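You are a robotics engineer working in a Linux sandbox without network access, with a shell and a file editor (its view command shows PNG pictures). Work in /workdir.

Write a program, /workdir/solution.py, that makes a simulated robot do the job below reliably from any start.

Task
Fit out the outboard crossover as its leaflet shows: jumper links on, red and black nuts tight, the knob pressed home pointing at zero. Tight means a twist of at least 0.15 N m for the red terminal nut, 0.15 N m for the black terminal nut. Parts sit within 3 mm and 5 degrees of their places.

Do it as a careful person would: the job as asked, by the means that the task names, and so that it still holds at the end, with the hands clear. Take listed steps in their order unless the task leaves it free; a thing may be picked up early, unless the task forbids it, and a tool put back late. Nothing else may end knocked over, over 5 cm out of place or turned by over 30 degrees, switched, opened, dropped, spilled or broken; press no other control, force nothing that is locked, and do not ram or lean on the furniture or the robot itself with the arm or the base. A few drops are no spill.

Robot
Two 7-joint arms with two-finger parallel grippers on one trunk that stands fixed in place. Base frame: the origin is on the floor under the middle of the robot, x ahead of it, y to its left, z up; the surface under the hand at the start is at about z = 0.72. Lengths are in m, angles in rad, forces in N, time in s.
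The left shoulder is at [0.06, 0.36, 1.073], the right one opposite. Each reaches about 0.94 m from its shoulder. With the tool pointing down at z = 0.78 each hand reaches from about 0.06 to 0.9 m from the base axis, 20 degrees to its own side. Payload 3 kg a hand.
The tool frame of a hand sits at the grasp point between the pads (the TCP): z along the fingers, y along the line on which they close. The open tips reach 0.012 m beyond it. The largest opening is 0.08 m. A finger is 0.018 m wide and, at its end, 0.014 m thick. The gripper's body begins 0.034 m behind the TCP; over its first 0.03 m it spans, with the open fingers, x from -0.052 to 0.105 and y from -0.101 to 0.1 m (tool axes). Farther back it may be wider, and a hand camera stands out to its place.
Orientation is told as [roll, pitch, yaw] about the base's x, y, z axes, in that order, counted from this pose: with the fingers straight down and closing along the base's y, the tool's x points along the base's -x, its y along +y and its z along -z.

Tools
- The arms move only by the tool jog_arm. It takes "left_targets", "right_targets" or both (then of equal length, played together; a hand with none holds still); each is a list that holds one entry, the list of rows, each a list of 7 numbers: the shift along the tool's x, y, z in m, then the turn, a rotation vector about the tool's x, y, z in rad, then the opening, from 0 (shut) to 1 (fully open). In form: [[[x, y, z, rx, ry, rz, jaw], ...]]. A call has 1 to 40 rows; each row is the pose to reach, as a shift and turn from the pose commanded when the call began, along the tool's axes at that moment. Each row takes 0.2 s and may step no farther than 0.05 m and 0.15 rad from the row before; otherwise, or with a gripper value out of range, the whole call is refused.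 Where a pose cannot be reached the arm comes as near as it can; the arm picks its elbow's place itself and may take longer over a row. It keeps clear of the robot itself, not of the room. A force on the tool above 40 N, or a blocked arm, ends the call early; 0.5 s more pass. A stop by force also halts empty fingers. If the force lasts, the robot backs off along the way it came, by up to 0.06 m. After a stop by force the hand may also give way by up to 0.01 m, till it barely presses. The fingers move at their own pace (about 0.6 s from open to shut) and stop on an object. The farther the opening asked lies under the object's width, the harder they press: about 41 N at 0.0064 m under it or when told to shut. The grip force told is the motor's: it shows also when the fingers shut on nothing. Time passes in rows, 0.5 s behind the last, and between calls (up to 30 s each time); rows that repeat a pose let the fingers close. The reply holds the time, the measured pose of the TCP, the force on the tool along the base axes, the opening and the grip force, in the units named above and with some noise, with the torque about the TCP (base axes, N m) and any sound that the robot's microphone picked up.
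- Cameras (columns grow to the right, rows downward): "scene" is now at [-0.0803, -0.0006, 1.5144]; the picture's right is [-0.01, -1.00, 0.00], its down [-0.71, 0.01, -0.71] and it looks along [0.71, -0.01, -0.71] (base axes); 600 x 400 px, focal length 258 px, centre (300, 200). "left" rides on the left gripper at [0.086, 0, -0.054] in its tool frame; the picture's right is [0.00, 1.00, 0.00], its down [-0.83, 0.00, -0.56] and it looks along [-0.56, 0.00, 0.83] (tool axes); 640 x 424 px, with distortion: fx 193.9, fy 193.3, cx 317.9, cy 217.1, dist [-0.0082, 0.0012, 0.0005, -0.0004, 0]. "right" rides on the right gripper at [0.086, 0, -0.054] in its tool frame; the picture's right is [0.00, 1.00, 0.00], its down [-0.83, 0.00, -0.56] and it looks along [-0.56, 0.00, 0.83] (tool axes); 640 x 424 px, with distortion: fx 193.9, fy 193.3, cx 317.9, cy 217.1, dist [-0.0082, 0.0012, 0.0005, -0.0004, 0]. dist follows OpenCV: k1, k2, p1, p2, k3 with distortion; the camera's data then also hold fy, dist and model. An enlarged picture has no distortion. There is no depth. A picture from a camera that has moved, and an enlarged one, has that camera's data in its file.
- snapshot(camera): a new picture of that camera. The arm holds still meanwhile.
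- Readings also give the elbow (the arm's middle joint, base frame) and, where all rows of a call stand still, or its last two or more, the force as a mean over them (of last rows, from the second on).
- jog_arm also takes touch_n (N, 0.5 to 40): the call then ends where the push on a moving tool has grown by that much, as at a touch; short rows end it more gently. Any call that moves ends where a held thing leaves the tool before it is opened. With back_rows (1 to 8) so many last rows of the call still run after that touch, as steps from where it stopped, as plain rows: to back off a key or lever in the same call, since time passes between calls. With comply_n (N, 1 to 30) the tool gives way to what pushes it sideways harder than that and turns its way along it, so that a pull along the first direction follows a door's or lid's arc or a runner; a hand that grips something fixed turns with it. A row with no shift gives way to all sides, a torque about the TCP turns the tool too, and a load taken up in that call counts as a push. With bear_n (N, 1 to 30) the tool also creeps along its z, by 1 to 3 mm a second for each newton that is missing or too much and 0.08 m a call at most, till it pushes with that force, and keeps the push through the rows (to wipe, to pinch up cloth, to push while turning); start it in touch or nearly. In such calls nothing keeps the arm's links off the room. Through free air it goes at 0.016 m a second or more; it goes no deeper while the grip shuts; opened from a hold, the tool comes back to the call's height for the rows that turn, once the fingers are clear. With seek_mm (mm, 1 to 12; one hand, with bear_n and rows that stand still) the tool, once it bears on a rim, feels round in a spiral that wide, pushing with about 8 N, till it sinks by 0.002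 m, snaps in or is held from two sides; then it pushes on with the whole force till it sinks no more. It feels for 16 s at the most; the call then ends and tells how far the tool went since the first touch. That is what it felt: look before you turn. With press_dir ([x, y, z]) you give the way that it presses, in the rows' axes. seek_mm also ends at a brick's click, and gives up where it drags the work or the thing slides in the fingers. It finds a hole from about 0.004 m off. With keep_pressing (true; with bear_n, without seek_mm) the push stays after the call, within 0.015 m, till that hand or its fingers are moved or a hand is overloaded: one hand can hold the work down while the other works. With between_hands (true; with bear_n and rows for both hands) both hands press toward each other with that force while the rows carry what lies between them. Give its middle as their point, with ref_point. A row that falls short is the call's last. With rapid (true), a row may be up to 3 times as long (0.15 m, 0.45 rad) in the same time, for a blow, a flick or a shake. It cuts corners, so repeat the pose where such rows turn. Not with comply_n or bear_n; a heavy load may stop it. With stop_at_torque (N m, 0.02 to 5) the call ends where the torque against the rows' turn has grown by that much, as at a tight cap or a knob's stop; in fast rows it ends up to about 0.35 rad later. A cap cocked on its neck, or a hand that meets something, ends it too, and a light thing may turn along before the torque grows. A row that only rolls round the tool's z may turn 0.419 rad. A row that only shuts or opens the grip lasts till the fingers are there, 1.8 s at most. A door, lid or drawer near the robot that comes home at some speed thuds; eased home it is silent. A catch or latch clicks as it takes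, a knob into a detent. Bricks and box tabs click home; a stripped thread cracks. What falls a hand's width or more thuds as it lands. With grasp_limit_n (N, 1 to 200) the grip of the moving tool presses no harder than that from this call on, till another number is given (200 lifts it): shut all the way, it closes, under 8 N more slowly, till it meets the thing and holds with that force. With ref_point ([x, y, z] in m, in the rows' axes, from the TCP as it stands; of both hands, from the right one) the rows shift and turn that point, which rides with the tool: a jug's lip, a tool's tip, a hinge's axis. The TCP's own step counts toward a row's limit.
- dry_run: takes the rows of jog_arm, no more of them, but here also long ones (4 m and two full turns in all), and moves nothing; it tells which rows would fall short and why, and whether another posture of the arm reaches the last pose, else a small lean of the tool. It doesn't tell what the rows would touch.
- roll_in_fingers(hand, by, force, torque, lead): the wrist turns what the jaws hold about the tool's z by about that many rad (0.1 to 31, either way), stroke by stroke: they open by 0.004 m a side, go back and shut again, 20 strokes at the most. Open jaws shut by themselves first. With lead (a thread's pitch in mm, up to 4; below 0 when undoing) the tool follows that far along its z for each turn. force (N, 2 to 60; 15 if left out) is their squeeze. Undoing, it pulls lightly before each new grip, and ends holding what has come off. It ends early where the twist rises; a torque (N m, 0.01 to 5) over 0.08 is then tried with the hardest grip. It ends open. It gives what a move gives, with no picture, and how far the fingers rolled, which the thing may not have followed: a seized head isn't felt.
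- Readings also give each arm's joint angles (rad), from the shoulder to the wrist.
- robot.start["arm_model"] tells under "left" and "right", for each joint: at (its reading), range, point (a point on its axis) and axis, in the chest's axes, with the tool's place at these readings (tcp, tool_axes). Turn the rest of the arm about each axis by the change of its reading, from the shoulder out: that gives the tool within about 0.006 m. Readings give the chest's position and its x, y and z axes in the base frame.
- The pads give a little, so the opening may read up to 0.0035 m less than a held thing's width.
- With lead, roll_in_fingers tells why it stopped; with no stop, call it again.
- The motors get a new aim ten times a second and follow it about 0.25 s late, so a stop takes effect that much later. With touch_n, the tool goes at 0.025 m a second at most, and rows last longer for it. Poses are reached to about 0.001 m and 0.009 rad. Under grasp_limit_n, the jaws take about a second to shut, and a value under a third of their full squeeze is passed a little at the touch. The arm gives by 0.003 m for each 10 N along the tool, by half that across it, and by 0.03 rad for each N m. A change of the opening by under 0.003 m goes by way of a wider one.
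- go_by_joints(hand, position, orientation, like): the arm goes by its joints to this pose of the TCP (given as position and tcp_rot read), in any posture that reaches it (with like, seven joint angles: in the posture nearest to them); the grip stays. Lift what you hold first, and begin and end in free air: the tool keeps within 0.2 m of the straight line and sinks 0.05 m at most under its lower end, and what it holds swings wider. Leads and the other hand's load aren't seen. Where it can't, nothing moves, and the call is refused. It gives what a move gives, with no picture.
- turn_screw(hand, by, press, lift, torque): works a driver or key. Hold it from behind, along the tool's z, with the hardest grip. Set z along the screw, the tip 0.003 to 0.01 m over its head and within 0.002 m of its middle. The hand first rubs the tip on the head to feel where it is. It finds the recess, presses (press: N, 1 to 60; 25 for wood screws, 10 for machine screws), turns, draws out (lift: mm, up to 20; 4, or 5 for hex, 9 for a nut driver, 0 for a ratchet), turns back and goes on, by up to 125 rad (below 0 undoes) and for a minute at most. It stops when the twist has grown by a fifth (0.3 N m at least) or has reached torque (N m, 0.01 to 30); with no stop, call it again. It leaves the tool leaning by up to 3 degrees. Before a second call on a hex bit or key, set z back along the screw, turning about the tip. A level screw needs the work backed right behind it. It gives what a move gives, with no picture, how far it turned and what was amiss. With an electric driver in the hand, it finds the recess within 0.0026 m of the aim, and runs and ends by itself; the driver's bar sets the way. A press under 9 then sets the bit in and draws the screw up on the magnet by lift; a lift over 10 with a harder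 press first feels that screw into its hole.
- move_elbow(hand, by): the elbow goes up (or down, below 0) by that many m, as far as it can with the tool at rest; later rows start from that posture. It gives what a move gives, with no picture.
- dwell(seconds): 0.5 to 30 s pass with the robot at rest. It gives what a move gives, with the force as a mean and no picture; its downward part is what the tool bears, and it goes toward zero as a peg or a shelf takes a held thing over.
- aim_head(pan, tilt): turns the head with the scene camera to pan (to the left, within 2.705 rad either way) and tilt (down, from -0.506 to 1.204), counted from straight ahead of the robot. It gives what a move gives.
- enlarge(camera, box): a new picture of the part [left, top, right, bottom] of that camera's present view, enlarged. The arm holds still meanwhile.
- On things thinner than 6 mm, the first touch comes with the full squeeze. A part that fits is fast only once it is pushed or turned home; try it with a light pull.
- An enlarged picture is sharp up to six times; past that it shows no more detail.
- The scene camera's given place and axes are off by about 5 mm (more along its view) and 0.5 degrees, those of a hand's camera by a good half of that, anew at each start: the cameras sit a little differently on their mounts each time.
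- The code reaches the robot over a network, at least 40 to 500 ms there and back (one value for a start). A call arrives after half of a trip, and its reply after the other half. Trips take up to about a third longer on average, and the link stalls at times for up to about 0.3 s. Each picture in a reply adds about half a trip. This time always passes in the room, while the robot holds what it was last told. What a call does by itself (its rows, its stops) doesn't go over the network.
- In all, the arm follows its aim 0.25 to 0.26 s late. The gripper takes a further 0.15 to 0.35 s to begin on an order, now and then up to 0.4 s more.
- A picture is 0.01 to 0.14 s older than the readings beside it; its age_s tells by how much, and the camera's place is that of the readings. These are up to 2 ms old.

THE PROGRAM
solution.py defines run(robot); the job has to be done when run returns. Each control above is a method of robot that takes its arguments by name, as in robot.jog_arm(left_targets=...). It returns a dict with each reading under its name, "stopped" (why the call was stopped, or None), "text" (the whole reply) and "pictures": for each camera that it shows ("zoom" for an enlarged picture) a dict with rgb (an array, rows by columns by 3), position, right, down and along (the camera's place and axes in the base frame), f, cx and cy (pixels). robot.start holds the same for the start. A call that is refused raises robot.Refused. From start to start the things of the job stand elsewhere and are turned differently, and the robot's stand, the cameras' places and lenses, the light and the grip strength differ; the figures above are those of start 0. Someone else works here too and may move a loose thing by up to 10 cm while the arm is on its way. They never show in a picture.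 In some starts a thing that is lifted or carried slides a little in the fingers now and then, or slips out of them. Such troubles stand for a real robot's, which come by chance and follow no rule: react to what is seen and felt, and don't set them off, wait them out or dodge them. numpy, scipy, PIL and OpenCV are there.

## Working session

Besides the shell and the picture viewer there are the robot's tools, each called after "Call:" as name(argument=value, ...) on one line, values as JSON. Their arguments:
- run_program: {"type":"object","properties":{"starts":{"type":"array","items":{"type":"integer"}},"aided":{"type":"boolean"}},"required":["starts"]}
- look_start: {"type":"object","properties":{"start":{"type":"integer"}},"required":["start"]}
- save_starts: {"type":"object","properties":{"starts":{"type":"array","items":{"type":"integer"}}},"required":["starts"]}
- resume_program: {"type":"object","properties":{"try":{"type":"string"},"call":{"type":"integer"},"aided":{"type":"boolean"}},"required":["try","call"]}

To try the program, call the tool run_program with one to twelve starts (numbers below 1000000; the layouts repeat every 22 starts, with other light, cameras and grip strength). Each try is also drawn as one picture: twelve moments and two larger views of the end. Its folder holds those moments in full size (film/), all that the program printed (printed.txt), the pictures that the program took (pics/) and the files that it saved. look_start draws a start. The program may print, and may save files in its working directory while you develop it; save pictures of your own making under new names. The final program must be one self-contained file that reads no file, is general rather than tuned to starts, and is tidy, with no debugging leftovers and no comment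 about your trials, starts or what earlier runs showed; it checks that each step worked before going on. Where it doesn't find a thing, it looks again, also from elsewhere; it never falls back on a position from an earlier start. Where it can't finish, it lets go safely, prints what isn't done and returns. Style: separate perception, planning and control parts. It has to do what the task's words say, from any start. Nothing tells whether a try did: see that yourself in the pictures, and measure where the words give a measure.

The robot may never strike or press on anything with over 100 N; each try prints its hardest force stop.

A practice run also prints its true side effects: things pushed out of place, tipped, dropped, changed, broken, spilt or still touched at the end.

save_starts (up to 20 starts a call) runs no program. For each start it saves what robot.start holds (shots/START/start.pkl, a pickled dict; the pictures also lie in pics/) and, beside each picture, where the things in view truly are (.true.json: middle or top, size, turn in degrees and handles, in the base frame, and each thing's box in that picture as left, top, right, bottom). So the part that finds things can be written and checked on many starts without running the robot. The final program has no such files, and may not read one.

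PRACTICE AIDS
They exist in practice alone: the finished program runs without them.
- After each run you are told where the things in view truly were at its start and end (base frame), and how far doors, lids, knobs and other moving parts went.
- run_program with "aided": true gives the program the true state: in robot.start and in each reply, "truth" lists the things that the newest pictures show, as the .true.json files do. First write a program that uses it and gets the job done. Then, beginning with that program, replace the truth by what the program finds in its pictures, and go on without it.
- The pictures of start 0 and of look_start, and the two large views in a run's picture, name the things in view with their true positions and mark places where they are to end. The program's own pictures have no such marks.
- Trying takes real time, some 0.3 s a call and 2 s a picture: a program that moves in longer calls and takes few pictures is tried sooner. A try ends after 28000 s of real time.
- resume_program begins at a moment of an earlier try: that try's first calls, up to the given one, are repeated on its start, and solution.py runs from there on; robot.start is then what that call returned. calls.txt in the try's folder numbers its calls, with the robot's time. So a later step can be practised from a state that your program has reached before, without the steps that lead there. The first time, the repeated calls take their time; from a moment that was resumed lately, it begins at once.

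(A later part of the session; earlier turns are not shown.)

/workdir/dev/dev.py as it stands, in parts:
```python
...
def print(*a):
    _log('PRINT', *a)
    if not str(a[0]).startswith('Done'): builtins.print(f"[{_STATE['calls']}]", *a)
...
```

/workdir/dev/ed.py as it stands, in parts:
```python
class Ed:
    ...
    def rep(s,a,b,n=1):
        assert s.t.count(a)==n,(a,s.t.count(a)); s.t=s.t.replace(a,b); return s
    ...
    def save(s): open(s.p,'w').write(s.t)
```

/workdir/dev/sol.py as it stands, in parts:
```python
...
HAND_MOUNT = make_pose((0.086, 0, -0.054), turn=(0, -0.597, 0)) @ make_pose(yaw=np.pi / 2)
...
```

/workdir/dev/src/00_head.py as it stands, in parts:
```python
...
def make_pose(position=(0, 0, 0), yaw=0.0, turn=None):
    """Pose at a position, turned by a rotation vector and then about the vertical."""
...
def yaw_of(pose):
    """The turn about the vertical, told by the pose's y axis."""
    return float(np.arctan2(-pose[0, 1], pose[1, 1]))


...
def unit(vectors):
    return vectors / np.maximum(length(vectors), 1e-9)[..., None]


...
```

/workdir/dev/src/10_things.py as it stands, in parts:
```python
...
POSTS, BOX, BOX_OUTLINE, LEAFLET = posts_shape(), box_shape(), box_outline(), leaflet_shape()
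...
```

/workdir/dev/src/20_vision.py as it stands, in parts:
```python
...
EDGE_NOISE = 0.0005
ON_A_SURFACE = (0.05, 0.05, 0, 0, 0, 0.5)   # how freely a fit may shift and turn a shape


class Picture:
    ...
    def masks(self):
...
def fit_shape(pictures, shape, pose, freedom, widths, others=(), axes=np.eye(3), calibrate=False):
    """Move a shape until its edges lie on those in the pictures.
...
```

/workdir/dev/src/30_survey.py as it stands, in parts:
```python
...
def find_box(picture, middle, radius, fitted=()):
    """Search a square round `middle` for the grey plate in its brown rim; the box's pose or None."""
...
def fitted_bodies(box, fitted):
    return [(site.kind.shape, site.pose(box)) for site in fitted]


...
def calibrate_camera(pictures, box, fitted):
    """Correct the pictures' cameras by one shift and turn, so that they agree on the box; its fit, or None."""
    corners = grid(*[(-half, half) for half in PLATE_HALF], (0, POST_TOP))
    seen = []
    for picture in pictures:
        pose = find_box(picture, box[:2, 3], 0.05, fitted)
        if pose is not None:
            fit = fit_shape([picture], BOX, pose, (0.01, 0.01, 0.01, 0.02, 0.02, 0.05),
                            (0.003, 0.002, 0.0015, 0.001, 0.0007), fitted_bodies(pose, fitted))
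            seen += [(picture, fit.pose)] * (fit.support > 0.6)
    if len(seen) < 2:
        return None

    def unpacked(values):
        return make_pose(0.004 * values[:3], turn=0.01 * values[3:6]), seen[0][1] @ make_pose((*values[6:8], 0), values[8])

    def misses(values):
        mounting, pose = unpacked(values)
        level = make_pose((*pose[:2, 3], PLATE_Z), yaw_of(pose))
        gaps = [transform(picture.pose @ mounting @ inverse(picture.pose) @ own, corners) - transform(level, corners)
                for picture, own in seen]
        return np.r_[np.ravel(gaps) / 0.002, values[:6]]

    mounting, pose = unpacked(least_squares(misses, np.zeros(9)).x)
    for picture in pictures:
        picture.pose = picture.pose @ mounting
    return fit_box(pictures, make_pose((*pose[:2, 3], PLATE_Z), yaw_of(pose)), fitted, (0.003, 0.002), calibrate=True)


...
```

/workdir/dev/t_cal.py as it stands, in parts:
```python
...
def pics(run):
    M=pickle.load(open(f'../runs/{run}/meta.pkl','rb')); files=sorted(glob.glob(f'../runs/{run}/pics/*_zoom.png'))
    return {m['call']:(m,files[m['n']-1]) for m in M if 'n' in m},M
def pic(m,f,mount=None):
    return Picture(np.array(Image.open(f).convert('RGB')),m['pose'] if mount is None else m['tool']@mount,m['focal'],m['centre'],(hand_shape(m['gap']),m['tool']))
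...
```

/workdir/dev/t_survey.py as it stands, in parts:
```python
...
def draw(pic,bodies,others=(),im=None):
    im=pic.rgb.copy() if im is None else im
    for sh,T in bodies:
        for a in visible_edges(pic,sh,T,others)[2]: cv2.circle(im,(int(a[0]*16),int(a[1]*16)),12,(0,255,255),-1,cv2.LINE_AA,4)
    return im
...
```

```bash
cd /workdir/dev; sed -n 251,500p src/60_job.py; cat dev.py build.sh lg.sh ed.py
```

```text
        """The next action, planned on a part that has just been measured."""
        world, kind = self.world, self.todo[0].kind
        for _ in range(12):
            if self.missing_kinds() and not self.searched:
                self.search_parts()
            action = plan_action(world, self.todo)
            unmeasured = [part for part in world.parts if part.kind is kind and not part.measured]
            if action and not self.rig.arms[action.grasp.side].calibrated:
                self.take(action.grasp.side)
            elif action and (action.part is None or action.part.measured):
                self.in_vain = 0
                return action
            elif action:
                self.examine(self.take(action.grasp.side), action.part, action.grasp)
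            elif unmeasured:
                self.examine(self.take(self.nearer_side(unmeasured[0].xy)), unmeasured[0])
            else:
                break
        self.in_vain, self.mirages = self.in_vain + 1, []
        raise Trouble(f"no {kind.name} is to be had")

    def inspect(self, arm, site):
        """The pose in the box's frame of the part on a site, or None if the site is bare."""
        for _ in range(3):
            place = site.pose(self.world.box)[:3, 3]
            stance = nearest_upright(arm.side, Stance(np.array([*place[:2], TRAVEL_Z + 0.01]), arm.stance.yaw))
            self.travel(arm, stance_at(arm.side, stance.position, stance.yaw))
            if self.track_box(arm, [(site.kind.shape, site.pose(self.world.box))]):
                picture = arm.look_round(place + (0, 0, 0.012), 0.045 if site.kind is LINK else 0.026)
                return measure_on_site(picture, site, self.world.box, self.world.fitted)
        raise Trouble("the box cannot be measured")

    # ---- handling loose things

    def close_in(self, arm, grasp):
        """Come down on a thing and grasp it."""
        arm.opening = grasp.opening
        try:
            self.travel(arm, grasp.stance.backed_off(0.03))
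            if arm.feel(grasp.stance, TOUCH) and arm.error(grasp.stance) > 0.003:
                raise Trouble("the fingers met something on the way down")
            arm.move(grasp.stance, tolerance=0.001)
            if grasp.width:
                arm.grasp(grasp.width)
        except Trouble:
            self.world.failed.append(grasp.stance)
            raise
        for part in self.world.parts:
            part.measured = False

    def draw_back(self, arm):
        arm.open(arm.gap + 0.01 * (arm.gap > 0.001))
        arm.move(arm.stance.backed_off(0.03), step=0.015)

    def pick_up(self, arm, part, grasp):
        self.close_in(arm, grasp)
        arm.held, self.origin = part.moved(inverse(grasp.stance.pose)), grasp.stance
        self.world.parts.remove(part)

    def set_down(self, arm, stance):
        self.travel(arm, stance.shifted(z=CARRY_GAP))
        arm.feel(stance.shifted(z=-0.002), 3)
        self.draw_back(arm)

    def move_part(self, arm, action):
        """Carry a part to another place on the bench, tipping it on the way if it has fallen."""
        self.pick_up(arm, action.part, action.grasp)
        self.set_down(arm, action.goal)
        self.note_part(settled(carried(action.part, action.grasp.stance, action.goal)))

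    def measure_box(self, arm):
        self.travel(arm, self.view_stance(arm, self.world.box[:3, 3], PLATE_Z + 0.1))
        self.track_box(arm)

    def slide_box(self, arm, action):
        world, grasp, planned = self.world, action.grasp, self.world.box
        self.measure_box(arm)
        if length(world.box[:3, 3] - planned[:3, 3]) > 0.01:
            return
        start = stance_of(arm.side, world.box @ inverse(planned) @ grasp.stance.pose)
        shift = action.goal.position - grasp.stance.position
        slack = unit(shift) * (0.004 if grasp.width else 0.015)     # by which the box lags behind the hand
        self.close_in(arm, replace(grasp, stance=start))
        stopped = arm.follow([start.shifted(*(shift + slack))], 0.008)
        world.box = make_pose((*(arm.stance.position - start.position - slack)[:2], 0)) @ world.box
        self.draw_back(arm)
        self.measure_box(arm)
        if stopped or length(world.box[:3, 3] - planned[:3, 3]) < length(shift) / 2:
            world.failed.append(grasp.stance)
            raise Trouble(f"the box would not slide: {stopped or 'it stayed behind'}")

    # ---- fitting

    def stance_over(self, arm, site, height):
        """The stance nearest to the present yaw that holds the part over its site."""
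        stances = stances_for_site(arm.side, site, self.world.box, arm.held.pose, height)
        if site.kind in NUTS:
            stances = [stance for stance in stances if stance.yaw > middle_yaw(arm.side, stance.position) + 0.4]
        if not stances:
            raise Trouble(f"the place for {site.name} is out of reach")
        return min(stances, key=lambda stance: abs(stance.yaw - arm.stance.yaw))

    def line_up(self, arm, site):
        """Bring the held part just over its post or shaft, measuring the box and the part in the fingers."""
        kind = site.kind
        for _ in range(4):
            self.travel(arm, self.stance_over(arm, site, kind.pin_top + 0.012))
            if not self.track_box(arm, [(kind.shape, arm.pose @ arm.held.pose)]):
                continue
            picture = arm.look_round(transform(arm.pose @ arm.held.pose, (0, 0, 0.005)), 0.036 if kind is LINK else 0.022)
            grip = measure_held(picture, kind, arm.pose, arm.held.pose)
            if grip is None or tilt_of(FINGERS_DOWN @ grip) > (0.06 if kind in NUTS else 0.15):
                raise Trouble(f"the {kind.name} has turned in the fingers")
            arm.held = Part(kind, grip)
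            stance = self.stance_over(arm, site, kind.pin_top + 0.012)
            if arm.error(stance) < 0.005:
                return arm.move(stance, stance.shifted(z=-0.009), step=0.01, tolerance=0.0007)
        raise Trouble(f"the {kind.name} cannot be lined up")

    def put_on(self, arm, site):
        """Lower the held part onto its site, and keep hold of it."""
        kind = site.kind

        def went_on():
            return (arm.pose @ arm.held.pose)[2, 3] - PLATE_Z < kind.pin_top - 0.003

        for attempt in range(3):
            self.line_up(arm, site)
            self.begun = site
            arm.feel(arm.stance.shifted(z=kind.seat_z - kind.pin_top - 0.006), TOUCH, 0.002)
            if not went_on() and attempt:
                arm.jog([arm.aim] * 2, bear_n=6, seek_mm=3)
            if went_on():
                return
            arm.move(arm.stance.shifted(z=0.012), step=0.01)
        raise Trouble(f"the {kind.name} does not go on")

    def resume(self, site):
        """Go on with a site at which work was broken off."""
        arm = self.take(self.nearer_side(site.pose(self.world.box)[:3, 3]))
        if self.inspect(arm, site) is None:
            self.begun = None
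        else:
            self.make_fast(arm, site)

    def make_fast(self, arm, site):
        """Seat the part that is on its site, and check that it sits right."""
        kind = site.kind
        for _ in range(3):
            tight = self.screw_on(arm, site) if kind in NUTS else True
            if arm.held:
                if kind is KNOB:
                    arm.feel(arm.stance.shifted(z=-0.016), 12, 0.002)
                self.let_go(arm)
            pose = self.inspect(arm, site)
            if pose is None:
                raise Trouble(f"{site.name} is not in its place")
            high = pose[2, 3] - kind.seat_z > SEAT_TOLERANCE or tilt_of(pose) > 0.035
            askew = kind is KNOB and abs(yaw_of(pose)) > POINTER_TOLERANCE
            if tight and not high and not askew:
                self.world.fitted.append(site)
                print(f"Done: {site.name}.")
                return
            if high and kind not in NUTS:
                self.press(arm, site, pose)
            elif askew:
                self.turn_knob(arm, site, pose)
        raise Trouble(f"{site.name} does not sit right")

    def let_go(self, arm):
        arm.open(arm.gap + 0.01)
        arm.move(arm.stance.at_height(TRAVEL_Z), step=0.015)

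    def press(self, arm, site, pose):
        """Press a link or the knob home with the shut fingers."""
        top = transform(self.world.box @ pose, (0, 0, site.kind.height + FINGERTIP))
        stance = stance_at(arm.side, top, arm.stance.yaw)
        arm.opening = 0.0
        self.travel(arm, stance.shifted(z=0.008))
        arm.feel(stance.shifted(z=site.kind.seat_z - pose[2, 3] - 0.008), 20, 0.002)
        self.let_go(arm)

    def turn_knob(self, arm, site, pose):
        place = transform(self.world.box @ pose, (0, 0, KNOB.grip_z))
        error = yaw_of(pose)
        stance = Stance(place, middle_yaw(arm.side, place) + error / 2)
        self.close_in(arm, Grasp(arm.side, stance, KNOB.width))
        arm.follow([replace(stance, yaw=stance.yaw - error)], GENTLE_STEP, 0.03, stop_at_torque=0.15)
        self.let_go(arm)

    def screw_on(self, arm, site):
        """Run a nut down its post and tighten it; whether it took the torque."""
        place = np.array([*site.pose(self.world.box)[:2, 3], RUNNING_Z])
        first, last = middle_yaw(arm.side, place) + np.array([1, -1]) * (WRIST_TURN - 0.05)
        start = Stance(place + (0, 0, STROKE_SINK), first)
        if arm.held:
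            arm.held = None
            self.stroke(arm, replace(arm.stance, lean=0.0), last)
        else:
            arm.opening = site.kind.width + NUT_PLAY
            self.travel(arm, start.shifted(z=0.02))
            if arm.feel(start, TOUCH):
                raise Trouble(f"the fingers do not go round {site.name}")
        for count in range(MOST_STROKES):
            self.swing_back(arm, start)
            arm.grasp(site.kind.width, RUNNING_GRIP)
            snug = self.stroke(arm, start, last)
            tight = (snug or count >= USUAL_STROKES) and self.tighten(arm, site, place)
            if tight:
                break
        self.let_go(arm)
        return tight

    def swing_back(self, arm, stance):
        """Turn the open fingers round a nut, well above the link, and lower them to a stance."""
        raised = stance.at_height(RUNNING_Z + STROKE_RISE)
        arm.move(replace(raised, yaw=arm.stance.yaw), raised, stance, step=0.006, tolerance=0.001)

    def stroke(self, arm, start, yaw):
        """Turn the gripped nut until the hand has that yaw, and open; whether the nut came to sit snug."""
        end = replace(start.shifted(z=-STROKE_SINK), yaw=yaw)
        stopped = arm.follow([start, end], GENTLE_STEP, stop_at_torque=SNUG_TORQUE)
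        arm.open(arm.gap + NUT_PLAY)
        return stopped is not None

    def tighten(self, arm, site, place):
        """One slow stroke with a deep, hard grip, across the link; whether the torque was reached."""
        across = middle_yaw(arm.side, place)
        across += wrap(2 * (yaw_of(self.world.box) + np.pi / 2 - across)) / 2
        start = Stance(np.array([*place[:2], TIGHTENING_Z]), across + 0.6)
        self.swing_back(arm, start)
        arm.grasp(site.kind.width)
        torque = float(np.clip(TORQUE_PER_GRIP * arm.read("grasp_force"), *TIGHT_TORQUES))
        stopped = arm.follow([replace(start, yaw=across - 0.6)], GENTLE_STEP, 0.035, stop_at_torque=torque)
        arm.open(site.kind.width + NUT_PLAY)
        return "torque" in (stopped or "")


def run(robot):
    job = Job(robot)
    try:
        job.run()
    finally:
        job.finish()
# ---- development hooks (not part of the program)
import pickle, time, traceback, builtins
np.set_printoptions(precision=4, suppress=True, linewidth=220)
_T0 = time.time(); _META = []; _STATE = {'pics': 0, 'calls': 0, 'time': 0}
def _log(*a):
    with open('log.txt', 'a') as f: builtins.print(*a, file=f)
def print(*a):
    _log('PRINT', *a)
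    if not str(a[0]).startswith('Done'): builtins.print(f"[{_STATE['calls']}]", *a)
def _desc(T):
    return 'None' if T is None else f"{(T[:3,3]*1000).round(1)} yaw {np.degrees(yaw_of(T)):.1f} tilt {np.degrees(min(tilt_of(T), np.pi-tilt_of(T))):.1f}"
_call = Rig.call
def _logged_call(self, control, **k):
    r = _call(self, control, **k); _STATE['calls'] += 1
    if 'pictures' in r and 'zoom' in (r['pictures'] or {}): _STATE['pics'] += 1
    if control in ('jog_arm', 'go_by_joints'):
        side = k.get('hand') or ('left' if 'left_targets' in k else 'right'); a = self.arms[side]; s = stance_of(side, a.pose)
        opt = {n: v for n, v in k.items() if 'targets' not in n} if control == 'jog_arm' else 'GO'; rows = k.get(side + '_targets', [[]])[0]
        _log(f"  {_STATE['calls']} t{r['time']:.0f} {side[0]} n{len(rows)} {opt or ''} p{(s.position*1000).round(1)} y{s.yaw:.2f} l{s.lean:.2f} q{a.read('joint angles')[2]:.1f} gap{a.gap*1000:.1f} g{a.read('grasp_force'):.0f} F{a.read('contact_force')} T{a.read('ft_torque')[2]} {r['stopped'] or ''} {r.get('heard') or ''}")
    return r
Rig.call = _logged_call
_look = Arm.look
def _logged_look(self, points):
    p = _look(self, points); p.index = _STATE['calls']
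    _META.append(dict(call=p.index, n=_STATE['pics'], pose=p.pose, focal=p.focal, centre=p.centre + 0.5, gap=self.gap, tool=self.pose, side=self.side))
    return p
Arm.look = _logged_look
_fit = fit_shape
def fit_shape(pictures, shape, pose, *a, **k):
    f = _fit(pictures, shape, pose, *a, **k)
    name = {id(BOX): 'box', id(LINK.shape): 'link', id(RED_NUT.shape): 'nut', id(KNOB.shape): 'knob'}.get(id(shape))
    if name == 'box' or k.get('axes') is not None or len(a) > 3: _log(f"    fit {name} pic{getattr(pictures[0], 'index', 'S')} s{f.support:.2f} n{f.found} {_desc(f.pose)}")
    _META.append(dict(fit=name, call=getattr(pictures[0], 'index', None), pose=f.pose, start=pose, support=f.support))
    return f
def _trace(owner, name, show=None):
    fn = getattr(owner, name) if owner else globals()[name]
    def wrapped(*a, **k):
        if owner: _log(f"> {name} {[x.name if isinstance(x, Site) else x.side if isinstance(x, Arm) else x.kind.name if isinstance(x, Part) else '' for x in a[1:3]]} call {_STATE['calls']} real {time.time()-_T0:.0f}")
        r = fn(*a, **k)
        if show: _log(f"    = {name} {show(r, a)}")
        return r
    setattr(owner, name, wrapped) if owner else globals().__setitem__(name, wrapped)
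for _n in [n for n in vars(Job) if callable(vars(Job)[n]) and n not in ('__init__', 'run', 'advance', 'travel', 'park', 'take', 'nearer_side', 'view_stance', 'note_part', 'stance_over', 'close_in', 'let_go', 'track_box', 'read_scene', 'choose_action', 'calibrate', 'missing_kinds', 'note_finds', 'draw_back', 'swing_back', 'stroke', 'measure_box')]: _trace(Job, _n)
_trace(Job, 'read_scene', lambda r, a: f"box {_desc(a[0].world.box)} leaflet {_desc(a[0].world.leaflet)} " + ' '.join(f"{p.kind.colour}{p.xy.round(3)}" for p in a[0].world.parts))
_trace(Job, 'calibrate', lambda r, a: _desc(inverse(HAND_MOUNT) @ a[1].mount))
_trace(None, 'measure_held', lambda r, a: _desc(r) + ' from ' + _desc(a[3]))
_trace(None, 'measure_part', lambda r, a: f'{len(a[0])} views {r[0].kind.name} s{r[1]:.2f} mid {(r[0].middle*1000).round(1)} yaw {np.degrees(yaw_of(r[0].pose)):.0f} tilt {np.degrees(tilt_of(r[0].pose)):.0f}')
_trace(None, 'find_on_box', lambda r, a: r and f'{r.kind.name} {r.middle}')
_trace(None, 'measure_on_site', lambda r, a: _desc(r))
_trace(None, 'plan_action', lambda r, a: r and f"{r.grasp.side} {r.part and r.part.kind.name} {r.site and r.site.name} goal {r.goal and (r.goal.position, round(r.goal.yaw,2), r.goal.lean)} at {r.grasp.stance.position} y{r.grasp.stance.yaw:.2f} l{r.grasp.stance.lean} w{r.grasp.width} play{r.grasp.play}")
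_run = run
def run(robot):
    try: _run(robot)
    except Exception: _log(traceback.format_exc()); raise
    finally: pickle.dump(_META, open('meta.pkl', 'wb')); _log('real', round(time.time() - _T0), _STATE)
#!/bin/bash
# build.sh [dev]: joins the sources; with "dev" the logging hooks are appended
cd /workdir/dev
python3 - "$@" <<'P'
import glob,sys
text='\n\n'.join(open(f).read() for f in sorted(glob.glob('src/*.py')))
open('sol.py','w').write(text)
extra=''.join('\n\n'+open(f+'.py').read() for f in sys.argv[1:] if f!='lib')
if 'lib' not in sys.argv: open('../solution.py','w').write(text+extra)
P
#!/bin/bash
# lg.sh RUN FROM TO [width]
awk -v a=$2 -v b=$3 '/^  [0-9]+ t/{n=$1} /^> .* call [0-9]+/{for(i=1;i<=NF;i++) if($i=="call") n=$(i+1)} n>=a && n<=b' /workdir/runs/$1/log.txt | sed -e "s/'grasp_limit_n'/gl/; s/'stop_at_torque'/sat/; s/'touch_n'/tn/; s/stopped in row/STOP/; s/(left hand): //; s/(right hand): //; s/; the commanded pose is now the measured one\.*//; s/the push on the tool.*/touch/; s/the torque against.*/torque/" -e 's/  */ /g' | cut -c1-${4:-170}
class Ed:
    def __init__(s,p): s.p='src/'+p; s.t=open(s.p).read()
    def rep(s,a,b,n=1):
        assert s.t.count(a)==n,(a,s.t.count(a)); s.t=s.t.replace(a,b); return s
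    def between(s,a,b,new):
        assert s.t.count(a)==1,(a,s.t.count(a))
        i=s.t.index(a); j=len(s.t) if b is None else s.t.index(b,i+1); s.t=s.t[:i]+new+s.t[j:]; return s
    def save(s): open(s.p,'w').write(s.t)
```

```bash
cd /workdir/dev; ./build.sh lib; cat t_cal.py; echo ------; cat t_drop.py; echo ------; cat t_plan.py; echo -----; cat t_survey.py; ls /workdir/runs | head -100; nproc
```

```text
from t_drop import *
import glob,os
from PIL import Image
def pics(run):
    M=pickle.load(open(f'../runs/{run}/meta.pkl','rb')); files=sorted(glob.glob(f'../runs/{run}/pics/*_zoom.png'))
    return {m['call']:(m,files[m['n']-1]) for m in M if 'n' in m},M
def pic(m,f,mount=None):
    return Picture(np.array(Image.open(f).convert('RGB')),m['pose'] if mount is None else m['tool']@mount,m['focal'],m['centre'],(hand_shape(m['gap']),m['tool']))
if __name__=='__main__':
  import re
  for run in sorted(os.listdir('../runs')):
    if run[:3] not in('013','014','018'): continue
    P,M=pics(run); calls=sorted(P); log=open(f'../runs/{run}/log.txt').read()
    for side in SIDES:
        c=[k for k in calls if P[k][0]['side']==side][:3]
        if len(c)<3: continue
        ps=[pic(*P[k],HAND_MOUNT) for k in c]
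        box=[m for m in M if m.get('fit')=='box' and m['call']==c[0]][-1]['pose']
        nd=[l for l in log.split('\n') if l.startswith('PRINT Done') or f'pic{c[0]} ' in l]; fitted=SITES[:[i for i,l in enumerate(nd) if 'fit' in l.split()[0]][0]]
        t0=time.time(); f=calibrate_camera(ps,make_pose((0.008,-0.006,0))@box,fitted)
        if f is None: print(run,side,'NONE'); continue
        d=inverse(HAND_MOUNT)@inverse(P[c[0]][0]['tool'])@ps[0].pose
        print(run,side,len(fitted),f"s{f.support:.2f} old s{[m for m in M if m.get('fit')=='box' and m['call']==c[0]][-1]['support']:.2f}",d[:3,3]*1000,np.degrees(Rotation.from_matrix(d[:3,:3]).as_rotvec()),(f.pose-box)[:2,3]*1000,f"{time.time()-t0:.1f}s")
------
import pickle,sys,time
from sol import *
from mont import mont
from t_survey import draw
np.set_printoptions(precision=3,suppress=True,linewidth=160)
def load(run):
    D=pickle.load(open(f'../runs/{run}/drops.pkl','rb'))
    for d in D: d['pic']=Picture(d['rgb'],d['pose'],d['focal'],d['centre'],d['tool'] is not None and (hand_shape(0.05),d['tool']) or None)
    return D
RUNS=['019_start2','019_start18','019_start5','019_start13','019_start10']
------
from t_survey import *
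import sys
K={'jumper link':LINK,'red terminal nut':RED_NUT,'black terminal nut':BLACK_NUT,'treble knob':KNOB}
def world(s):
    L=pickle.load(open(f'../runs/012_start{s}/log.pkl','rb'))
    pic=scene(L); box=find_box(pic,(0.65,0),0.4); parts=[p for p in find_parts(pic,box) if length(p.xy-box[:2,3])<0.42]
    return World(box,find_leaflet(pic,box),BenchMap(pic,box,parts),parts)
def step(W,todo,o):
    a=plan_action(W,todo)
    if a is None: o.append('STUCK'+todo[0].kind.colour); return None
    l=(f"l{a.grasp.stance.lean}" if a.grasp.stance.lean else '')+('T' if a.grasp.play==TIGHT_PLAY else '')
    if a.site: W.parts.remove(a.part); W.fitted.append(a.site); todo.remove(a.site); o.append(a.grasp.side[0]+l); return W
    sh=a.goal.position-a.grasp.stance.position
    if a.part is None: o.append(f"BOX{a.grasp.side[0]}{sh[0]*100:.0f},{sh[1]*100:.0f}w{a.grasp.width*1000:.0f}"+l); return W.with_box_shifted(sh)
    W.parts.remove(a.part); W.parts.append(settled(carried(a.part,a.grasp.stance,a.goal)))
    o.append(f"{'flip' if a.goal.lean!=a.grasp.stance.lean else 'mv'}{a.part.kind.colour[:3]}{a.grasp.side[0]}{length(sh)*100:.0f}"+l+(f"t{a.goal.yaw-a.grasp.stance.yaw:.1f}" if a.goal.yaw!=a.grasp.stance.yaw else ''))
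    return W
def play(W):
    W=replace(W,parts=list(W.parts),fitted=list(W.fitted)); todo=[s for s in SITES if s not in W.fitted]; o=[]; tm=0
    while todo and len(o)<25 and W:
        t0=time.time(); W=step(W,todo,o); tm=max(tm,time.time()-t0)
    return o,tm,todo
if __name__=='__main__':
  for s in (0,3,5,7,10,11,13,14,17,18):
    o,tm,_=play(world(s)); print(s,' '.join(o),f"{tm:.1f}s")
-----
import pickle,time,sys
from sol import *
from truths import truth
from mont import mont
np.set_printoptions(precision=3,suppress=True,linewidth=160)
MOUNT=make_pose((0.086,0,-0.054)); MOUNT[:3,:3]=np.array([[0,1,0],[-.827,0,-.5622],[-.5622,0,.827]]).T
def scene(L):
    t=[p for p in L if p['tag']=='tile']; p=t[0]
    im=np.vstack([np.hstack([t[0]['rgb'],t[2]['rgb']]),np.hstack([t[1]['rgb'],t[3]['rgb']])])
    T=make_pose(p['position']); T[:3,:3]=np.c_[p['right'],p['down'],p['along']]
    return Picture(im,T,p['f'],(p['cx'],p['cy']))
def handpic(p,mount=MOUNT):
    T=make_pose(p['tp']); T[:3,:3]=p['tR']
    return Picture(p['rgb'],T@mount,p['f'],(p['cx'],p['cy']),(hand_shape(p.get('gap',0.08)),T))
def draw(pic,bodies,others=(),im=None):
    im=pic.rgb.copy() if im is None else im
    for sh,T in bodies:
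        for a in visible_edges(pic,sh,T,others)[2]: cv2.circle(im,(int(a[0]*16),int(a[1]*16)),12,(0,255,255),-1,cv2.LINE_AA,4)
    return im
if __name__=='__main__':
  ims=[]
  for s in (0,3,5,7,10,11,13,14,17,18):
    L=pickle.load(open(f'../runs/012_start{s}/log.pkl','rb')); tr=truth(s)
    tb=[t for t in tr if 'cross' in t['name']][0]
    for k,pic in enumerate([scene(L)]+[handpic(p) for p in L if p['tag']=='wide']):
        t0=time.time(); box=find_box(pic,(0.65,0) if k==0 else tb['centre'][:2],0.4 if k==0 else 0.15); t1=time.time()
        if box is None: print(s,k,'NO BOX'); continue
        off=box[:2,3]-tb['centre'][:2]
        o=f"{s} {k} box {off*1000} {np.degrees(wrap(yaw_of(box)-np.radians(tb['yaw']))):.1f} s{fit_box([pic],box,()).support:.2f} "
        if k==0:
            lf=find_leaflet(pic,box); o+='leaf '+('None' if lf is None else f"{lf[:2,3]+0.0965*lf[:2,0]-off} {np.degrees(yaw_of(lf))-90:.0f} ")
        t2=time.time(); parts=find_parts(pic,box)
        for p in parts:
            c=[(length(p.xy-off-t['centre'][:2]),t) for t in tr if p.kind.name.split()[0] in t['name']]; d,t=min(c,key=lambda a:a[0])
            o+=f"| {p.kind.colour[:3]} "+(f"{d*1000:.0f}" if d<0.02 else f"FALSE{p.xy}")+(f" {np.degrees(wrap(2*(yaw_of(p.pose)-np.radians(t['yaw'])))/2):.0f}d" if p.kind is LINK else '')
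        print(o,f"n={len(parts)} t {t1-t0:.1f} {t2-t1:.1f} {time.time()-t2:.1f}")
        ims.append(draw(pic,[(BOX,box)]+[(p.kind.shape,p.pose) for p in parts]))
  pickle.dump(ims,open('/tmp/ims.pkl','wb'))
002_start0
003_start0
004_start2
005_start2
006_start2
007_start2
008_start2
009_start2
010_start2
011_start18
011_start2
012_start0
012_start10
012_start11
012_start13
012_start14
012_start17
012_start18
012_start3
012_start5
012_start7
013_start10
013_start14
014_start0
014_start1
014_start11
014_start12
014_start2
014_start3
014_start4
014_start5
014_start6
014_start7
014_start8
014_start9
015_start7
016_start2
017_start2
018_start18
018_start2
019_start1
019_start10
019_start13
019_start18
019_start2
019_start5
019_start9
2
```

```bash
cd /workdir/dev; cat > /tmp/c14.py <<'E'
import sys; sys.path.insert(0,'/workdir/dev')
from t_cal import *
run='013_start14'
P,M=pics(run); calls=sorted(P)
c=[k for k in calls if P[k][0]['side']=='left'][:3]
print(c, [ (k,P[k][0]['side']) for k in calls[:12]])
ps=[pic(*P[k],HAND_MOUNT) for k in c]
box=[m for m in M if m.get('fit')=='box' and m['call']==c[0]][-1]
print(box['pose'],box['support'])
box=box['pose']
ims=[]
for p in ps:
    pose=find_box(p,box[:2,3],0.05,())
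    print(pose is not None and (pose[:3,3],yaw_of(pose)))
    if pose is not None:
        fit = fit_shape([p], BOX, pose, (0.01, 0.01, 0.01, 0.02, 0.02, 0.05),(0.003, 0.002, 0.0015, 0.001, 0.0007), ())
        print(fit.support)
    ims.append(np.hstack([draw(p,[(BOX,box)]),np.dstack([p.masks['plain']*255]*3).astype(np.uint8)]))
Image.fromarray(np.vstack(ims)).save('/tmp/o.png')
E
python3 /tmp/c14.py; grep -n "PRINT" ../runs/013_start14/log.txt | head
```

```text
[10, 13, 16] [(10, 'left'), (13, 'left'), (16, 'left'), (19, 'left'), (38, 'left'), (48, 'left'), (51, 'left'), (59, 'left'), (61, 'left'), (68, 'left'), (70, 'left'), (73, 'left')]
[[-0.931 -0.366  0.     0.739]
 [ 0.366 -0.931  0.     0.008]
 [ 0.     0.     1.     0.778]
 [ 0.     0.     0.     1.   ]] 0.8984547461368654
(array([0.738, 0.008, 0.778]), 2.766066498966001)
0.5669421487603306
(array([0.745, 0.009, 0.778]), 2.769200304547234)
0.5529801324503312
(array([0.735, 0.01 , 0.778]), 2.798482202763576)
0.5322314049586777
32:PRINT Trying again: the fingers stopped at 0 mm instead of 66 mm.
82:PRINT Done: the link on the red posts.
133:PRINT Done: the link on the black posts.
179:PRINT Trying again: the red nut slipped out of the fingers.
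267:PRINT Done: the red HIGH nut.
360:PRINT Done: the red LOW nut.
431:PRINT Done: the black HIGH nut.
506:PRINT Done: the black LOW nut.
540:PRINT Done: the knob.
544:PRINT All parts are fitted.
```

View /tmp/o.png

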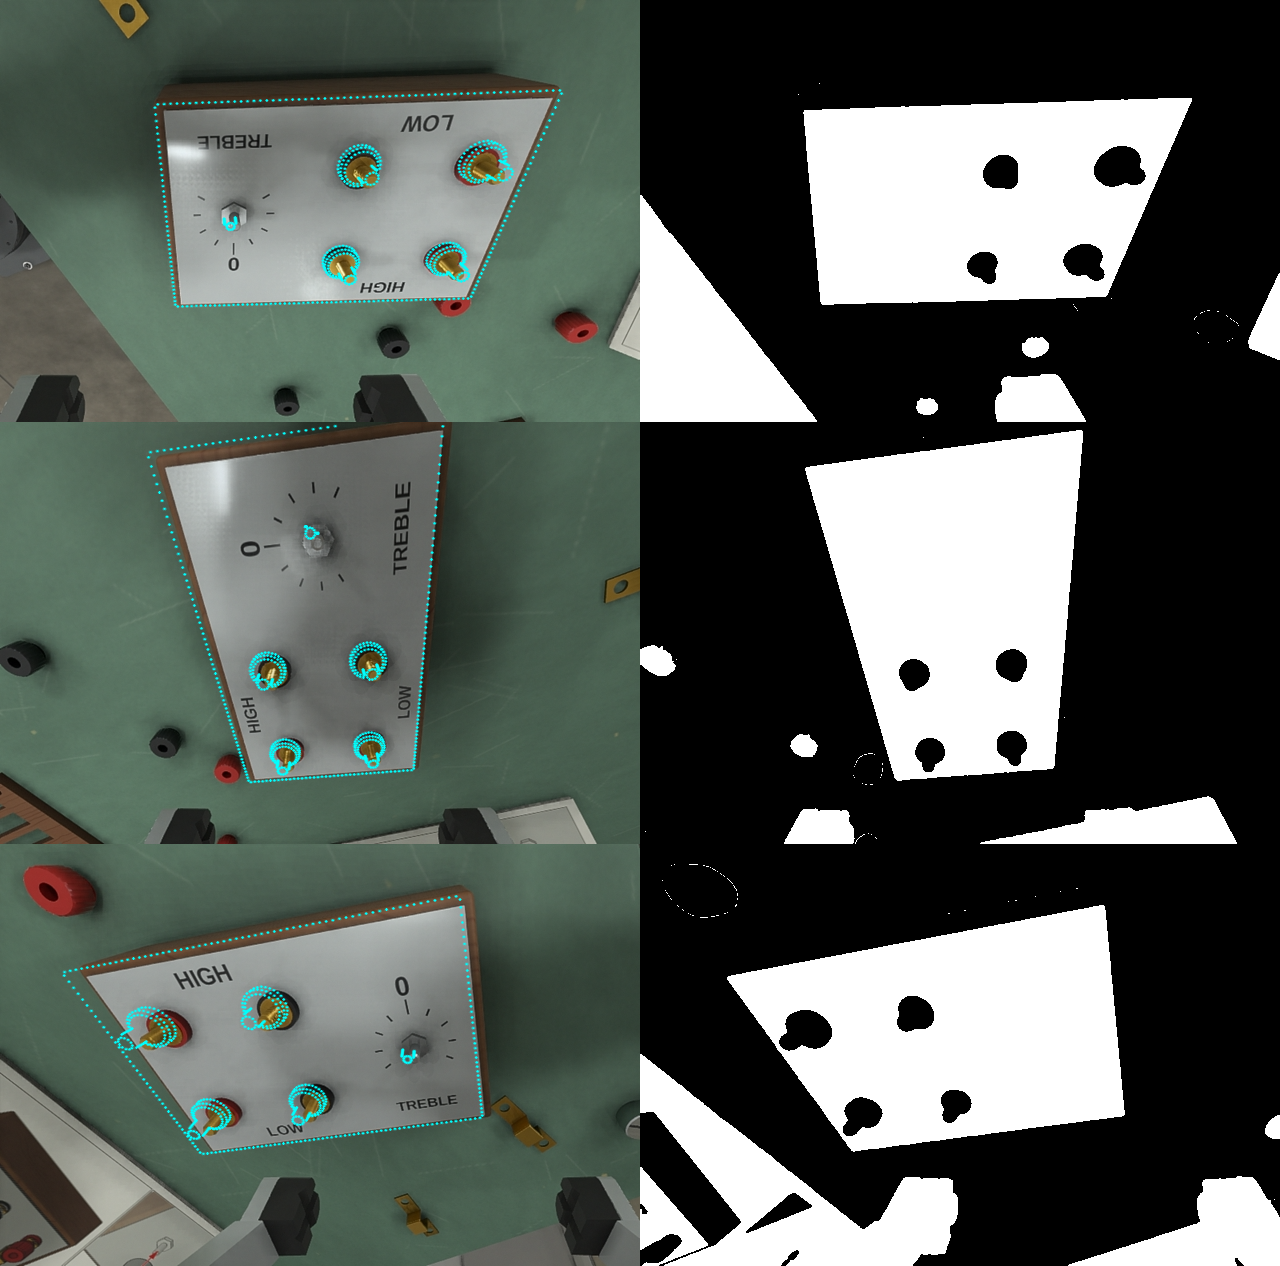

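```bash
cd /workdir/dev; python3 - <<'E'
from ed import Ed
Ed('30_survey.py').rep("""            fit = fit_shape([picture], BOX, pose, (0.01, 0.01, 0.01, 0.02, 0.02, 0.05),
                            (0.003, 0.002, 0.0015, 0.001, 0.0007), fitted_bodies(pose, fitted))
""","""            starts = [make_pose(back * unit(pose[:3, 3] - picture.eye)) @ pose for back in np.linspace(-0.014, 0.014, 5)]
            fit = max((fit_shape([picture], BOX, start, IN_SPACE, (0.004, 0.003, 0.002, 0.0015, 0.001, 0.0007),
                                 fitted_bodies(start, fitted)) for start in starts), key=lambda fit: fit.evidence)
""").save()
Ed('20_vision.py').rep("""ON_A_SURFACE = (0.05, 0.05, 0, 0, 0, 0.5)   # how freely a fit may shift and turn a shape
""","""ON_A_SURFACE = (0.05, 0.05, 0, 0, 0, 0.5)   # how freely a fit may shift and turn a shape
IN_SPACE = (0.01, 0.01, 0.01, 0.02, 0.02, 0.05)
""").save()
E
./build.sh lib; python3 t_cal.py
```

```text
013_start10 left 0 s0.78 old s0.78 [ 0.563  3.012 -6.205] [ 0.088  0.18  -0.226] [ 0.005 -0.006] 1.9s
013_start10 right 2 s0.87 old s0.86 [-3.11  -0.282 -0.18 ] [-0.064  0.082 -0.071] [0.004 0.008] 2.1s
013_start14 left 0 s0.90 old s0.90 [-3.121  0.67  -8.193] [ 0.035  0.049 -0.063] [ 0.002 -0.003] 1.7s
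013_start14 right 2 s0.83 old s0.78 [ 3.52  -2.234 -0.151] [-0.12  -0.286 -0.015] [ 0.011 -0.016] 1.6s
014_start0 left 0 s0.86 old s0.86 [-1.773 -2.317  0.048] [-0.106 -0.141  0.094] [0.003 0.007] 1.7s
014_start0 right 2 s0.91 old s0.90 [ 1.826 -1.221  0.703] [-0.142 -0.43  -0.068] [ 0.014 -0.009] 2.1s
014_start1 left 0 s0.93 old s0.92 [2.434 0.942 2.575] [-0.053 -0.046 -0.03 ] [-0.006 -0.001] 1.8s
014_start11 left 0 s0.86 old s0.86 [-1.295 -1.584 -4.163] [-0.046 -0.046  0.037] [-0.014 -0.022] 1.6s
014_start11 right 1 s0.85 old s0.84 [ 1.616 -2.146  1.754] [-0.308  0.208 -0.293] [ 0.018 -0.014] 1.6s
014_start12 left 0 s0.89 old s0.89 [-2.66  -0.127  0.585] [-0.222  0.079 -0.348] [-0.001  0.009] 2.1s
014_start12 right 2 s0.91 old s0.84 [-3.357  0.288  1.315] [-0.198 -0.028 -0.265] [0.011 0.012] 1.8s
014_start2 left 0 s0.89 old s0.88 [-1.102  1.552 -0.759] [0.159 0.097 0.036] [ 0.004 -0.001] 1.7s
014_start2 right 2 s0.89 old s0.85 [-3.91  -3.463  2.298] [-0.168  0.073  0.413] [ 0.018 -0.004] 1.6s
014_start3 left 0 s0.93 old s0.94 [ 4.353 -0.884  4.95 ] [ 0.253  0.082 -0.159] [ 0.002 -0.   ] 2.1s
014_start3 right 3 s0.83 old s0.78 [-0.758  0.279 -4.507] [ 0.06   0.137 -0.107] [ 0.011 -0.016] 1.7s
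014_start4 left 0 s0.90 old s0.89 [-0.765 -0.853 -2.796] [ 0.133  0.099 -0.119] [0.003 0.004] 1.6s
014_start4 right 0 s0.83 old s0.83 [-0.369  1.102  2.062] [ 0.126  0.317 -0.036] [-0.005 -0.02 ] 1.6s
014_start5 left 0 s0.85 old s0.85 [-2.015 -0.207  2.042] [-0.491  0.263 -0.08 ] [0.004 0.002] 2.1s
014_start5 right 2 s0.91 old s0.84 [-3.764 -0.766  1.11 ] [ 0.052 -0.024  0.157] [0.017 0.   ] 1.6s
014_start6 left 0 s0.86 old s0.87 [ 0.642 -1.556  4.209] [-0.213 -0.345  0.566] [-0.012 -0.016] 1.7s
014_start6 right 1 s0.81 old s0.62 [2.285 1.313 8.201] [-0.266  0.21  -0.661] [-0.925  4.634] 1.6s
014_start7 left 0 s0.92 old s0.92 [-0.887 -1.119 -2.945] [-0.153 -0.314 -0.05 ] [-0.003 -0.003] 1.8s
014_start7 right 0 s0.93 old s0.93 [-1.302  0.557  5.757] [ 0.063 -0.033  0.09 ] [-0.001  0.001] 1.9s
014_start8 left 0 s0.83 old s0.84 [-2.178  0.572 -0.726] [ 0.239  0.229 -0.397] [0.014 0.025] 1.7s
014_start8 right 1 s0.93 old s0.90 [-0.655 -1.468 -5.014] [-0.299  0.073  0.268] [ 0.035 -0.024] 1.6s
014_start9 left 1 s0.84 old s0.84 [ 0.356 -0.57  -0.176] [-0.121  0.107 -0.105] [0.005 0.005] 2.0s
014_start9 right 0 s0.86 old s0.85 [ 0.175  0.944 -0.814] [-0.027  0.275  0.088] [0.008 0.004] 1.8s
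018_start18 left 0 s0.81 old s0.81 [2.322 1.009 0.372] [-0.276  0.16  -0.121] [-0.     0.001] 1.6s
018_start2 left 0 s0.88 old s0.89 [-1.431  1.289 -0.693] [0.098 0.095 0.071] [-0.002 -0.003] 1.7s
```

```bash
cd /workdir/dev; ./build.sh dev; python3 -c "import sys; sys.path.insert(0,'/workdir'); import solution"; python3 -m pyflakes sol.py 2>&1 | head
```

```text
python3.13: No module named pyflakes
```

Call:
run_program(starts=[0,1,3,7,10,14])

```text
start 0: the program ran to its end; ended at 3714 s after 1580 calls; force stops 1, the hardest at 40 N; side effects: none; picture: runs/020_start0/film.png
truly, at the start (base frame, m): outboard crossover middle [0.811, 0.126, 0.759], turned -70.0 degrees; jumper link middle [0.621, 0.168, 0.728], turned -125.0 degrees; jumper link middle [0.799, 0.29, 0.728], turned 100.0 degrees; red terminal nut middle [0.686, -0.155, 0.73], turned 112.0 degrees; red terminal nut middle [0.753, -0.029, 0.73], turned 115.0 degrees; black terminal nut middle [0.809, -0.056, 0.73], turned -109.0 degrees; black terminal nut middle [0.652, -0.076, 0.73], turned 40.0 degrees; treble knob middle [0.592, 0.248, 0.729], turned 66.0 degrees; grille peg middle [0.63, -0.407, 0.755], turned -90.0 degrees; grille peg middle [0.63, -0.449, 0.755], turned -90.0 degrees; grille peg middle [0.63, -0.491, 0.755], turned -90.0 degrees; peg block middle [0.63, -0.47, 0.73], turned -90.0 degrees; slatted grille middle [0.8, -0.435, 0.725], turned -90.0 degrees; grille peg middle [0.63, -0.533, 0.755], turned -90.0 degrees
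truly, at the end (base frame, m): outboard crossover middle [0.716, 0.111, 0.759], turned -46.0 degrees; jumper link middle [0.668, 0.16, 0.792], turned -47.0 degrees; jumper link middle [0.711, 0.115, 0.792], turned 133.0 degrees; red terminal nut middle [0.648, 0.14, 0.796], turned -150.0 degrees; red terminal nut middle [0.69, 0.18, 0.796], turned 160.0 degrees; black terminal nut middle [0.733, 0.136, 0.796], turned -96.0 degrees; black terminal nut middle [0.691, 0.096, 0.796], turned 124.0 degrees; treble knob middle [0.614, 0.339, 0.729], turned -112.0 degrees
[315] Trying again: the black nut slipped out of the fingers.
[498] Trying again: the knob slipped out of the fingers.
[526] Trying again: the knob is not where it was seen.
[755] Trying again: the knob is not where it was seen.
[786] Trying again: the fingers stopped at 24 mm instead of 20 mm.
[812] Trying again: the left hand did not arrive: stopped in row 18 (left hand): the force on the tool passed its limit at 40 N (the readings are from after the stop); the commanded pose is now the measured one.
[813] While clearing the left hand: the black nut slipped out of the fingers.
[834] Trying again: no knob is to be had.
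[884] Trying again: the knob slipped out of the fingers.
[974] Trying again: the knob is not where it was seen.
[1039] Trying again: the knob slipped out of the fingers.
[1196] Trying again: the knob slipped out of the fingers.
[1551] Trying again: the knob is not where it was seen.
[1580] Not done: the knob.

start 1: the program ran to its end; ended at 819 s after 442 calls; force stops 0; side effects: none; picture: runs/020_start1/film.png
truly, at the start (base frame, m): outboard crossover middle [0.742, 0.013, 0.759], turned 175.0 degrees; jumper link middle [0.749, 0.177, 0.728], turned -99.0 degrees; jumper link middle [0.739, 0.278, 0.728], turned 67.0 degrees; red terminal nut middle [0.731, -0.258, 0.73], turned 59.0 degrees; red terminal nut middle [0.852, -0.121, 0.73], turned -116.0 degrees; black terminal nut middle [0.691, -0.172, 0.73], turned 64.0 degrees; black terminal nut middle [0.796, -0.14, 0.73], turned 122.0 degrees; treble knob middle [0.58, 0.147, 0.729], turned -51.0 degrees; grille peg middle [0.63, -0.457, 0.755], turned -90.0 degrees; grille peg middle [0.63, -0.499, 0.755], turned -90.0 degrees; peg block middle [0.63, -0.52, 0.73], turned -90.0 degrees; grille peg middle [0.63, -0.541, 0.755], turned -90.0 degrees; slatted grille middle [0.8, -0.485, 0.725], turned -90.0 degrees; grille peg middle [0.63, -0.583, 0.755], turned -90.0 degrees
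truly, at the end (base frame, m): outboard crossover middle [0.695, 0.019, 0.759], turned 175.0 degrees; jumper link middle [0.763, 0.014, 0.792], turned 175.0 degrees; jumper link middle [0.701, 0.019, 0.792], turned -5.0 degrees; red terminal nut middle [0.76, -0.015, 0.796], turned 174.0 degrees; red terminal nut middle [0.766, 0.042, 0.796], turned -122.0 degrees; black terminal nut middle [0.699, -0.01, 0.796], turned 128.0 degrees; black terminal nut middle [0.704, 0.048, 0.796], turned 156.0 degrees; treble knob middle [0.636, 0.029, 0.791], turned 175.0 degrees
[30] Trying again: the fingers stopped at 0 mm instead of 16 mm.
[442] All parts are fitted.

start 3: the program ran to its end; ended at 872 s after 501 calls; force stops 0; side effects: none; picture: runs/020_start3/film.png
truly, at the start (base frame, m): outboard crossover middle [0.794, 0.101, 0.759], turned 178.0 degrees; jumper link middle [0.792, 0.235, 0.728], turned -1.0 degrees; jumper link middle [0.776, 0.338, 0.728], turned -119.0 degrees; red terminal nut middle [0.717, -0.055, 0.73], turned 44.0 degrees; red terminal nut middle [0.844, -0.219, 0.73], turned -11.0 degrees; black terminal nut middle [0.885, -0.064, 0.73], turned 161.0 degrees; black terminal nut middle [0.791, -0.19, 0.73], turned 115.0 degrees; treble knob middle [0.668, 0.276, 0.729], turned 66.0 degrees; grille peg middle [0.68, -0.407, 0.755], turned -90.0 degrees; grille peg middle [0.68, -0.449, 0.755], turned -90.0 degrees; grille peg middle [0.68, -0.491, 0.755], turned -90.0 degrees; peg block middle [0.68, -0.47, 0.73], turned -90.0 degrees; grille peg middle [0.68, -0.533, 0.755], turned -90.0 degrees
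truly, at the end (base frame, m): outboard crossover middle [0.724, 0.12, 0.759], turned 179.0 degrees; jumper link middle [0.73, 0.12, 0.792], turned -2.0 degrees; jumper link middle [0.792, 0.119, 0.792], turned 178.0 degrees; red terminal nut middle [0.792, 0.09, 0.796], turned 42.0 degrees; red terminal nut middle [0.793, 0.148, 0.796], turned -29.0 degrees; black terminal nut middle [0.73, 0.091, 0.796], turned 158.0 degrees; black terminal nut middle [0.731, 0.149, 0.796], turned 97.0 degrees; treble knob middle [0.664, 0.126, 0.791], turned 178.0 degrees
[28] Trying again: the fingers stopped at 0 mm instead of 16 mm.
[501] All parts are fitted.

start 7: the program ran to its end; ended at 939 s after 490 calls; force stops 0; side effects: none; picture: runs/020_start7/film.png
truly, at the start (base frame, m): outboard crossover middle [0.557, 0.094, 0.759], turned 70.0 degrees; jumper link middle [0.402, 0.215, 0.728], turned -79.0 degrees; jumper link middle [0.371, -0.05, 0.728], turned 8.0 degrees; red terminal nut middle [0.689, -0.05, 0.73], turned 162.0 degrees; red terminal nut middle [0.872, 0.187, 0.73], turned -82.0 degrees; black terminal nut middle [0.748, 0.163, 0.73], turned -110.0 degrees; black terminal nut middle [0.77, -0.045, 0.73], turned -160.0 degrees; treble knob middle [0.452, -0.12, 0.729], turned 22.0 degrees; leaflet middle [0.578, 0.378, 0.853], turned 5.0 degrees
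truly, at the end (base frame, m): outboard crossover middle [0.554, 0.093, 0.759], turned 70.0 degrees; jumper link middle [0.552, 0.088, 0.792], turned -111.0 degrees; jumper link middle [0.531, 0.03, 0.792], turned 69.0 degrees; red terminal nut middle [0.503, 0.04, 0.796], turned -129.0 degrees; red terminal nut middle [0.558, 0.02, 0.796], turned -104.0 degrees; black terminal nut middle [0.525, 0.098, 0.796], turned -128.0 degrees; black terminal nut middle [0.579, 0.078, 0.796], turned -96.0 degrees; treble knob middle [0.579, 0.148, 0.791], turned 71.0 degrees; leaflet middle [0.578, 0.378, 0.853], turned 5.0 degrees
[71] Trying again: the fingers stopped at 0 mm instead of 20 mm.
[490] All parts are fitted.

start 10: the program ran to its end; ended at 732 s after 386 calls; force stops 0; side effects: none; picture: runs/020_start10/film.png
truly, at the start (base frame, m): outboard crossover middle [0.586, -0.204, 0.759], turned -125.0 degrees; jumper link middle [0.512, 0.074, 0.728], turned -11.0 degrees; jumper link middle [0.485, -0.004, 0.728], turned -151.0 degrees; red terminal nut middle [0.717, -0.286, 0.73], turned -25.0 degrees; red terminal nut middle [0.788, -0.154, 0.73], turned 25.0 degrees; black terminal nut middle [0.741, -0.113, 0.73], turned -64.0 degrees; black terminal nut middle [0.803, -0.357, 0.73], turned -94.0 degrees; treble knob middle [0.465, -0.107, 0.729], turned -110.0 degrees; leaflet middle [0.804, 0.038, 0.853], turned -43.0 degrees
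truly, at the end (base frame, m): outboard crossover middle [0.586, -0.205, 0.759], turned -125.0 degrees; jumper link middle [0.589, -0.199, 0.792], turned 55.0 degrees; jumper link middle [0.625, -0.148, 0.792], turned -126.0 degrees; red terminal nut middle [0.649, -0.165, 0.796], turned -49.0 degrees; red terminal nut middle [0.601, -0.132, 0.796], turned 64.0 degrees; black terminal nut middle [0.566, -0.183, 0.796], turned -40.0 degrees; black terminal nut middle [0.613, -0.216, 0.796], turned -11.0 degrees; treble knob middle [0.548, -0.251, 0.791], turned -125.0 degrees
[350] Trying again: the fingers stopped at 0 mm instead of 27 mm.
[386] All parts are fitted.

start 14: the program ran to its end; ended at 811 s after 438 calls; force stops 0; side effects: none; picture: runs/020_start14/film.png
truly, at the start (base frame, m): outboard crossover middle [0.739, 0.008, 0.759], turned 158.0 degrees; jumper link middle [0.661, 0.174, 0.728], turned -166.0 degrees; jumper link middle [0.811, 0.235, 0.728], turned 175.0 degrees; red terminal nut middle [0.815, -0.129, 0.73], turned 81.0 degrees; red terminal nut middle [0.912, -0.205, 0.73], turned -1.0 degrees; black terminal nut middle [0.764, -0.161, 0.73], turned -163.0 degrees; black terminal nut middle [0.653, -0.202, 0.73], turned -55.0 degrees; treble knob middle [0.576, 0.21, 0.729], turned -130.0 degrees; grille peg middle [0.63, -0.457, 0.755], turned -90.0 degrees; grille peg middle [0.63, -0.499, 0.755], turned -90.0 degrees; grille peg middle [0.63, -0.541, 0.755], turned -90.0 degrees; peg block middle [0.63, -0.52, 0.73], turned -90.0 degrees; grille peg middle [0.63, -0.583, 0.755], turned -90.0 degrees
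truly, at the end (base frame, m): outboard crossover middle [0.682, 0.006, 0.759], turned 157.0 degrees; jumper link middle [0.745, -0.022, 0.792], turned 157.0 degrees; jumper link middle [0.687, 0.004, 0.792], turned 156.0 degrees; red terminal nut middle [0.756, 0.006, 0.796], turned 159.0 degrees; red terminal nut middle [0.733, -0.047, 0.796], turned 64.0 degrees; black terminal nut middle [0.699, 0.03, 0.796], turned -129.0 degrees; black terminal nut middle [0.676, -0.023, 0.796], turned 10.0 degrees; treble knob middle [0.629, 0.034, 0.791], turned 156.0 degrees
[29] Trying again: the jumper link slipped out of the fingers.
[47] Trying again: the jumper link slipped out of the fingers.
[438] All parts are fitted.
```

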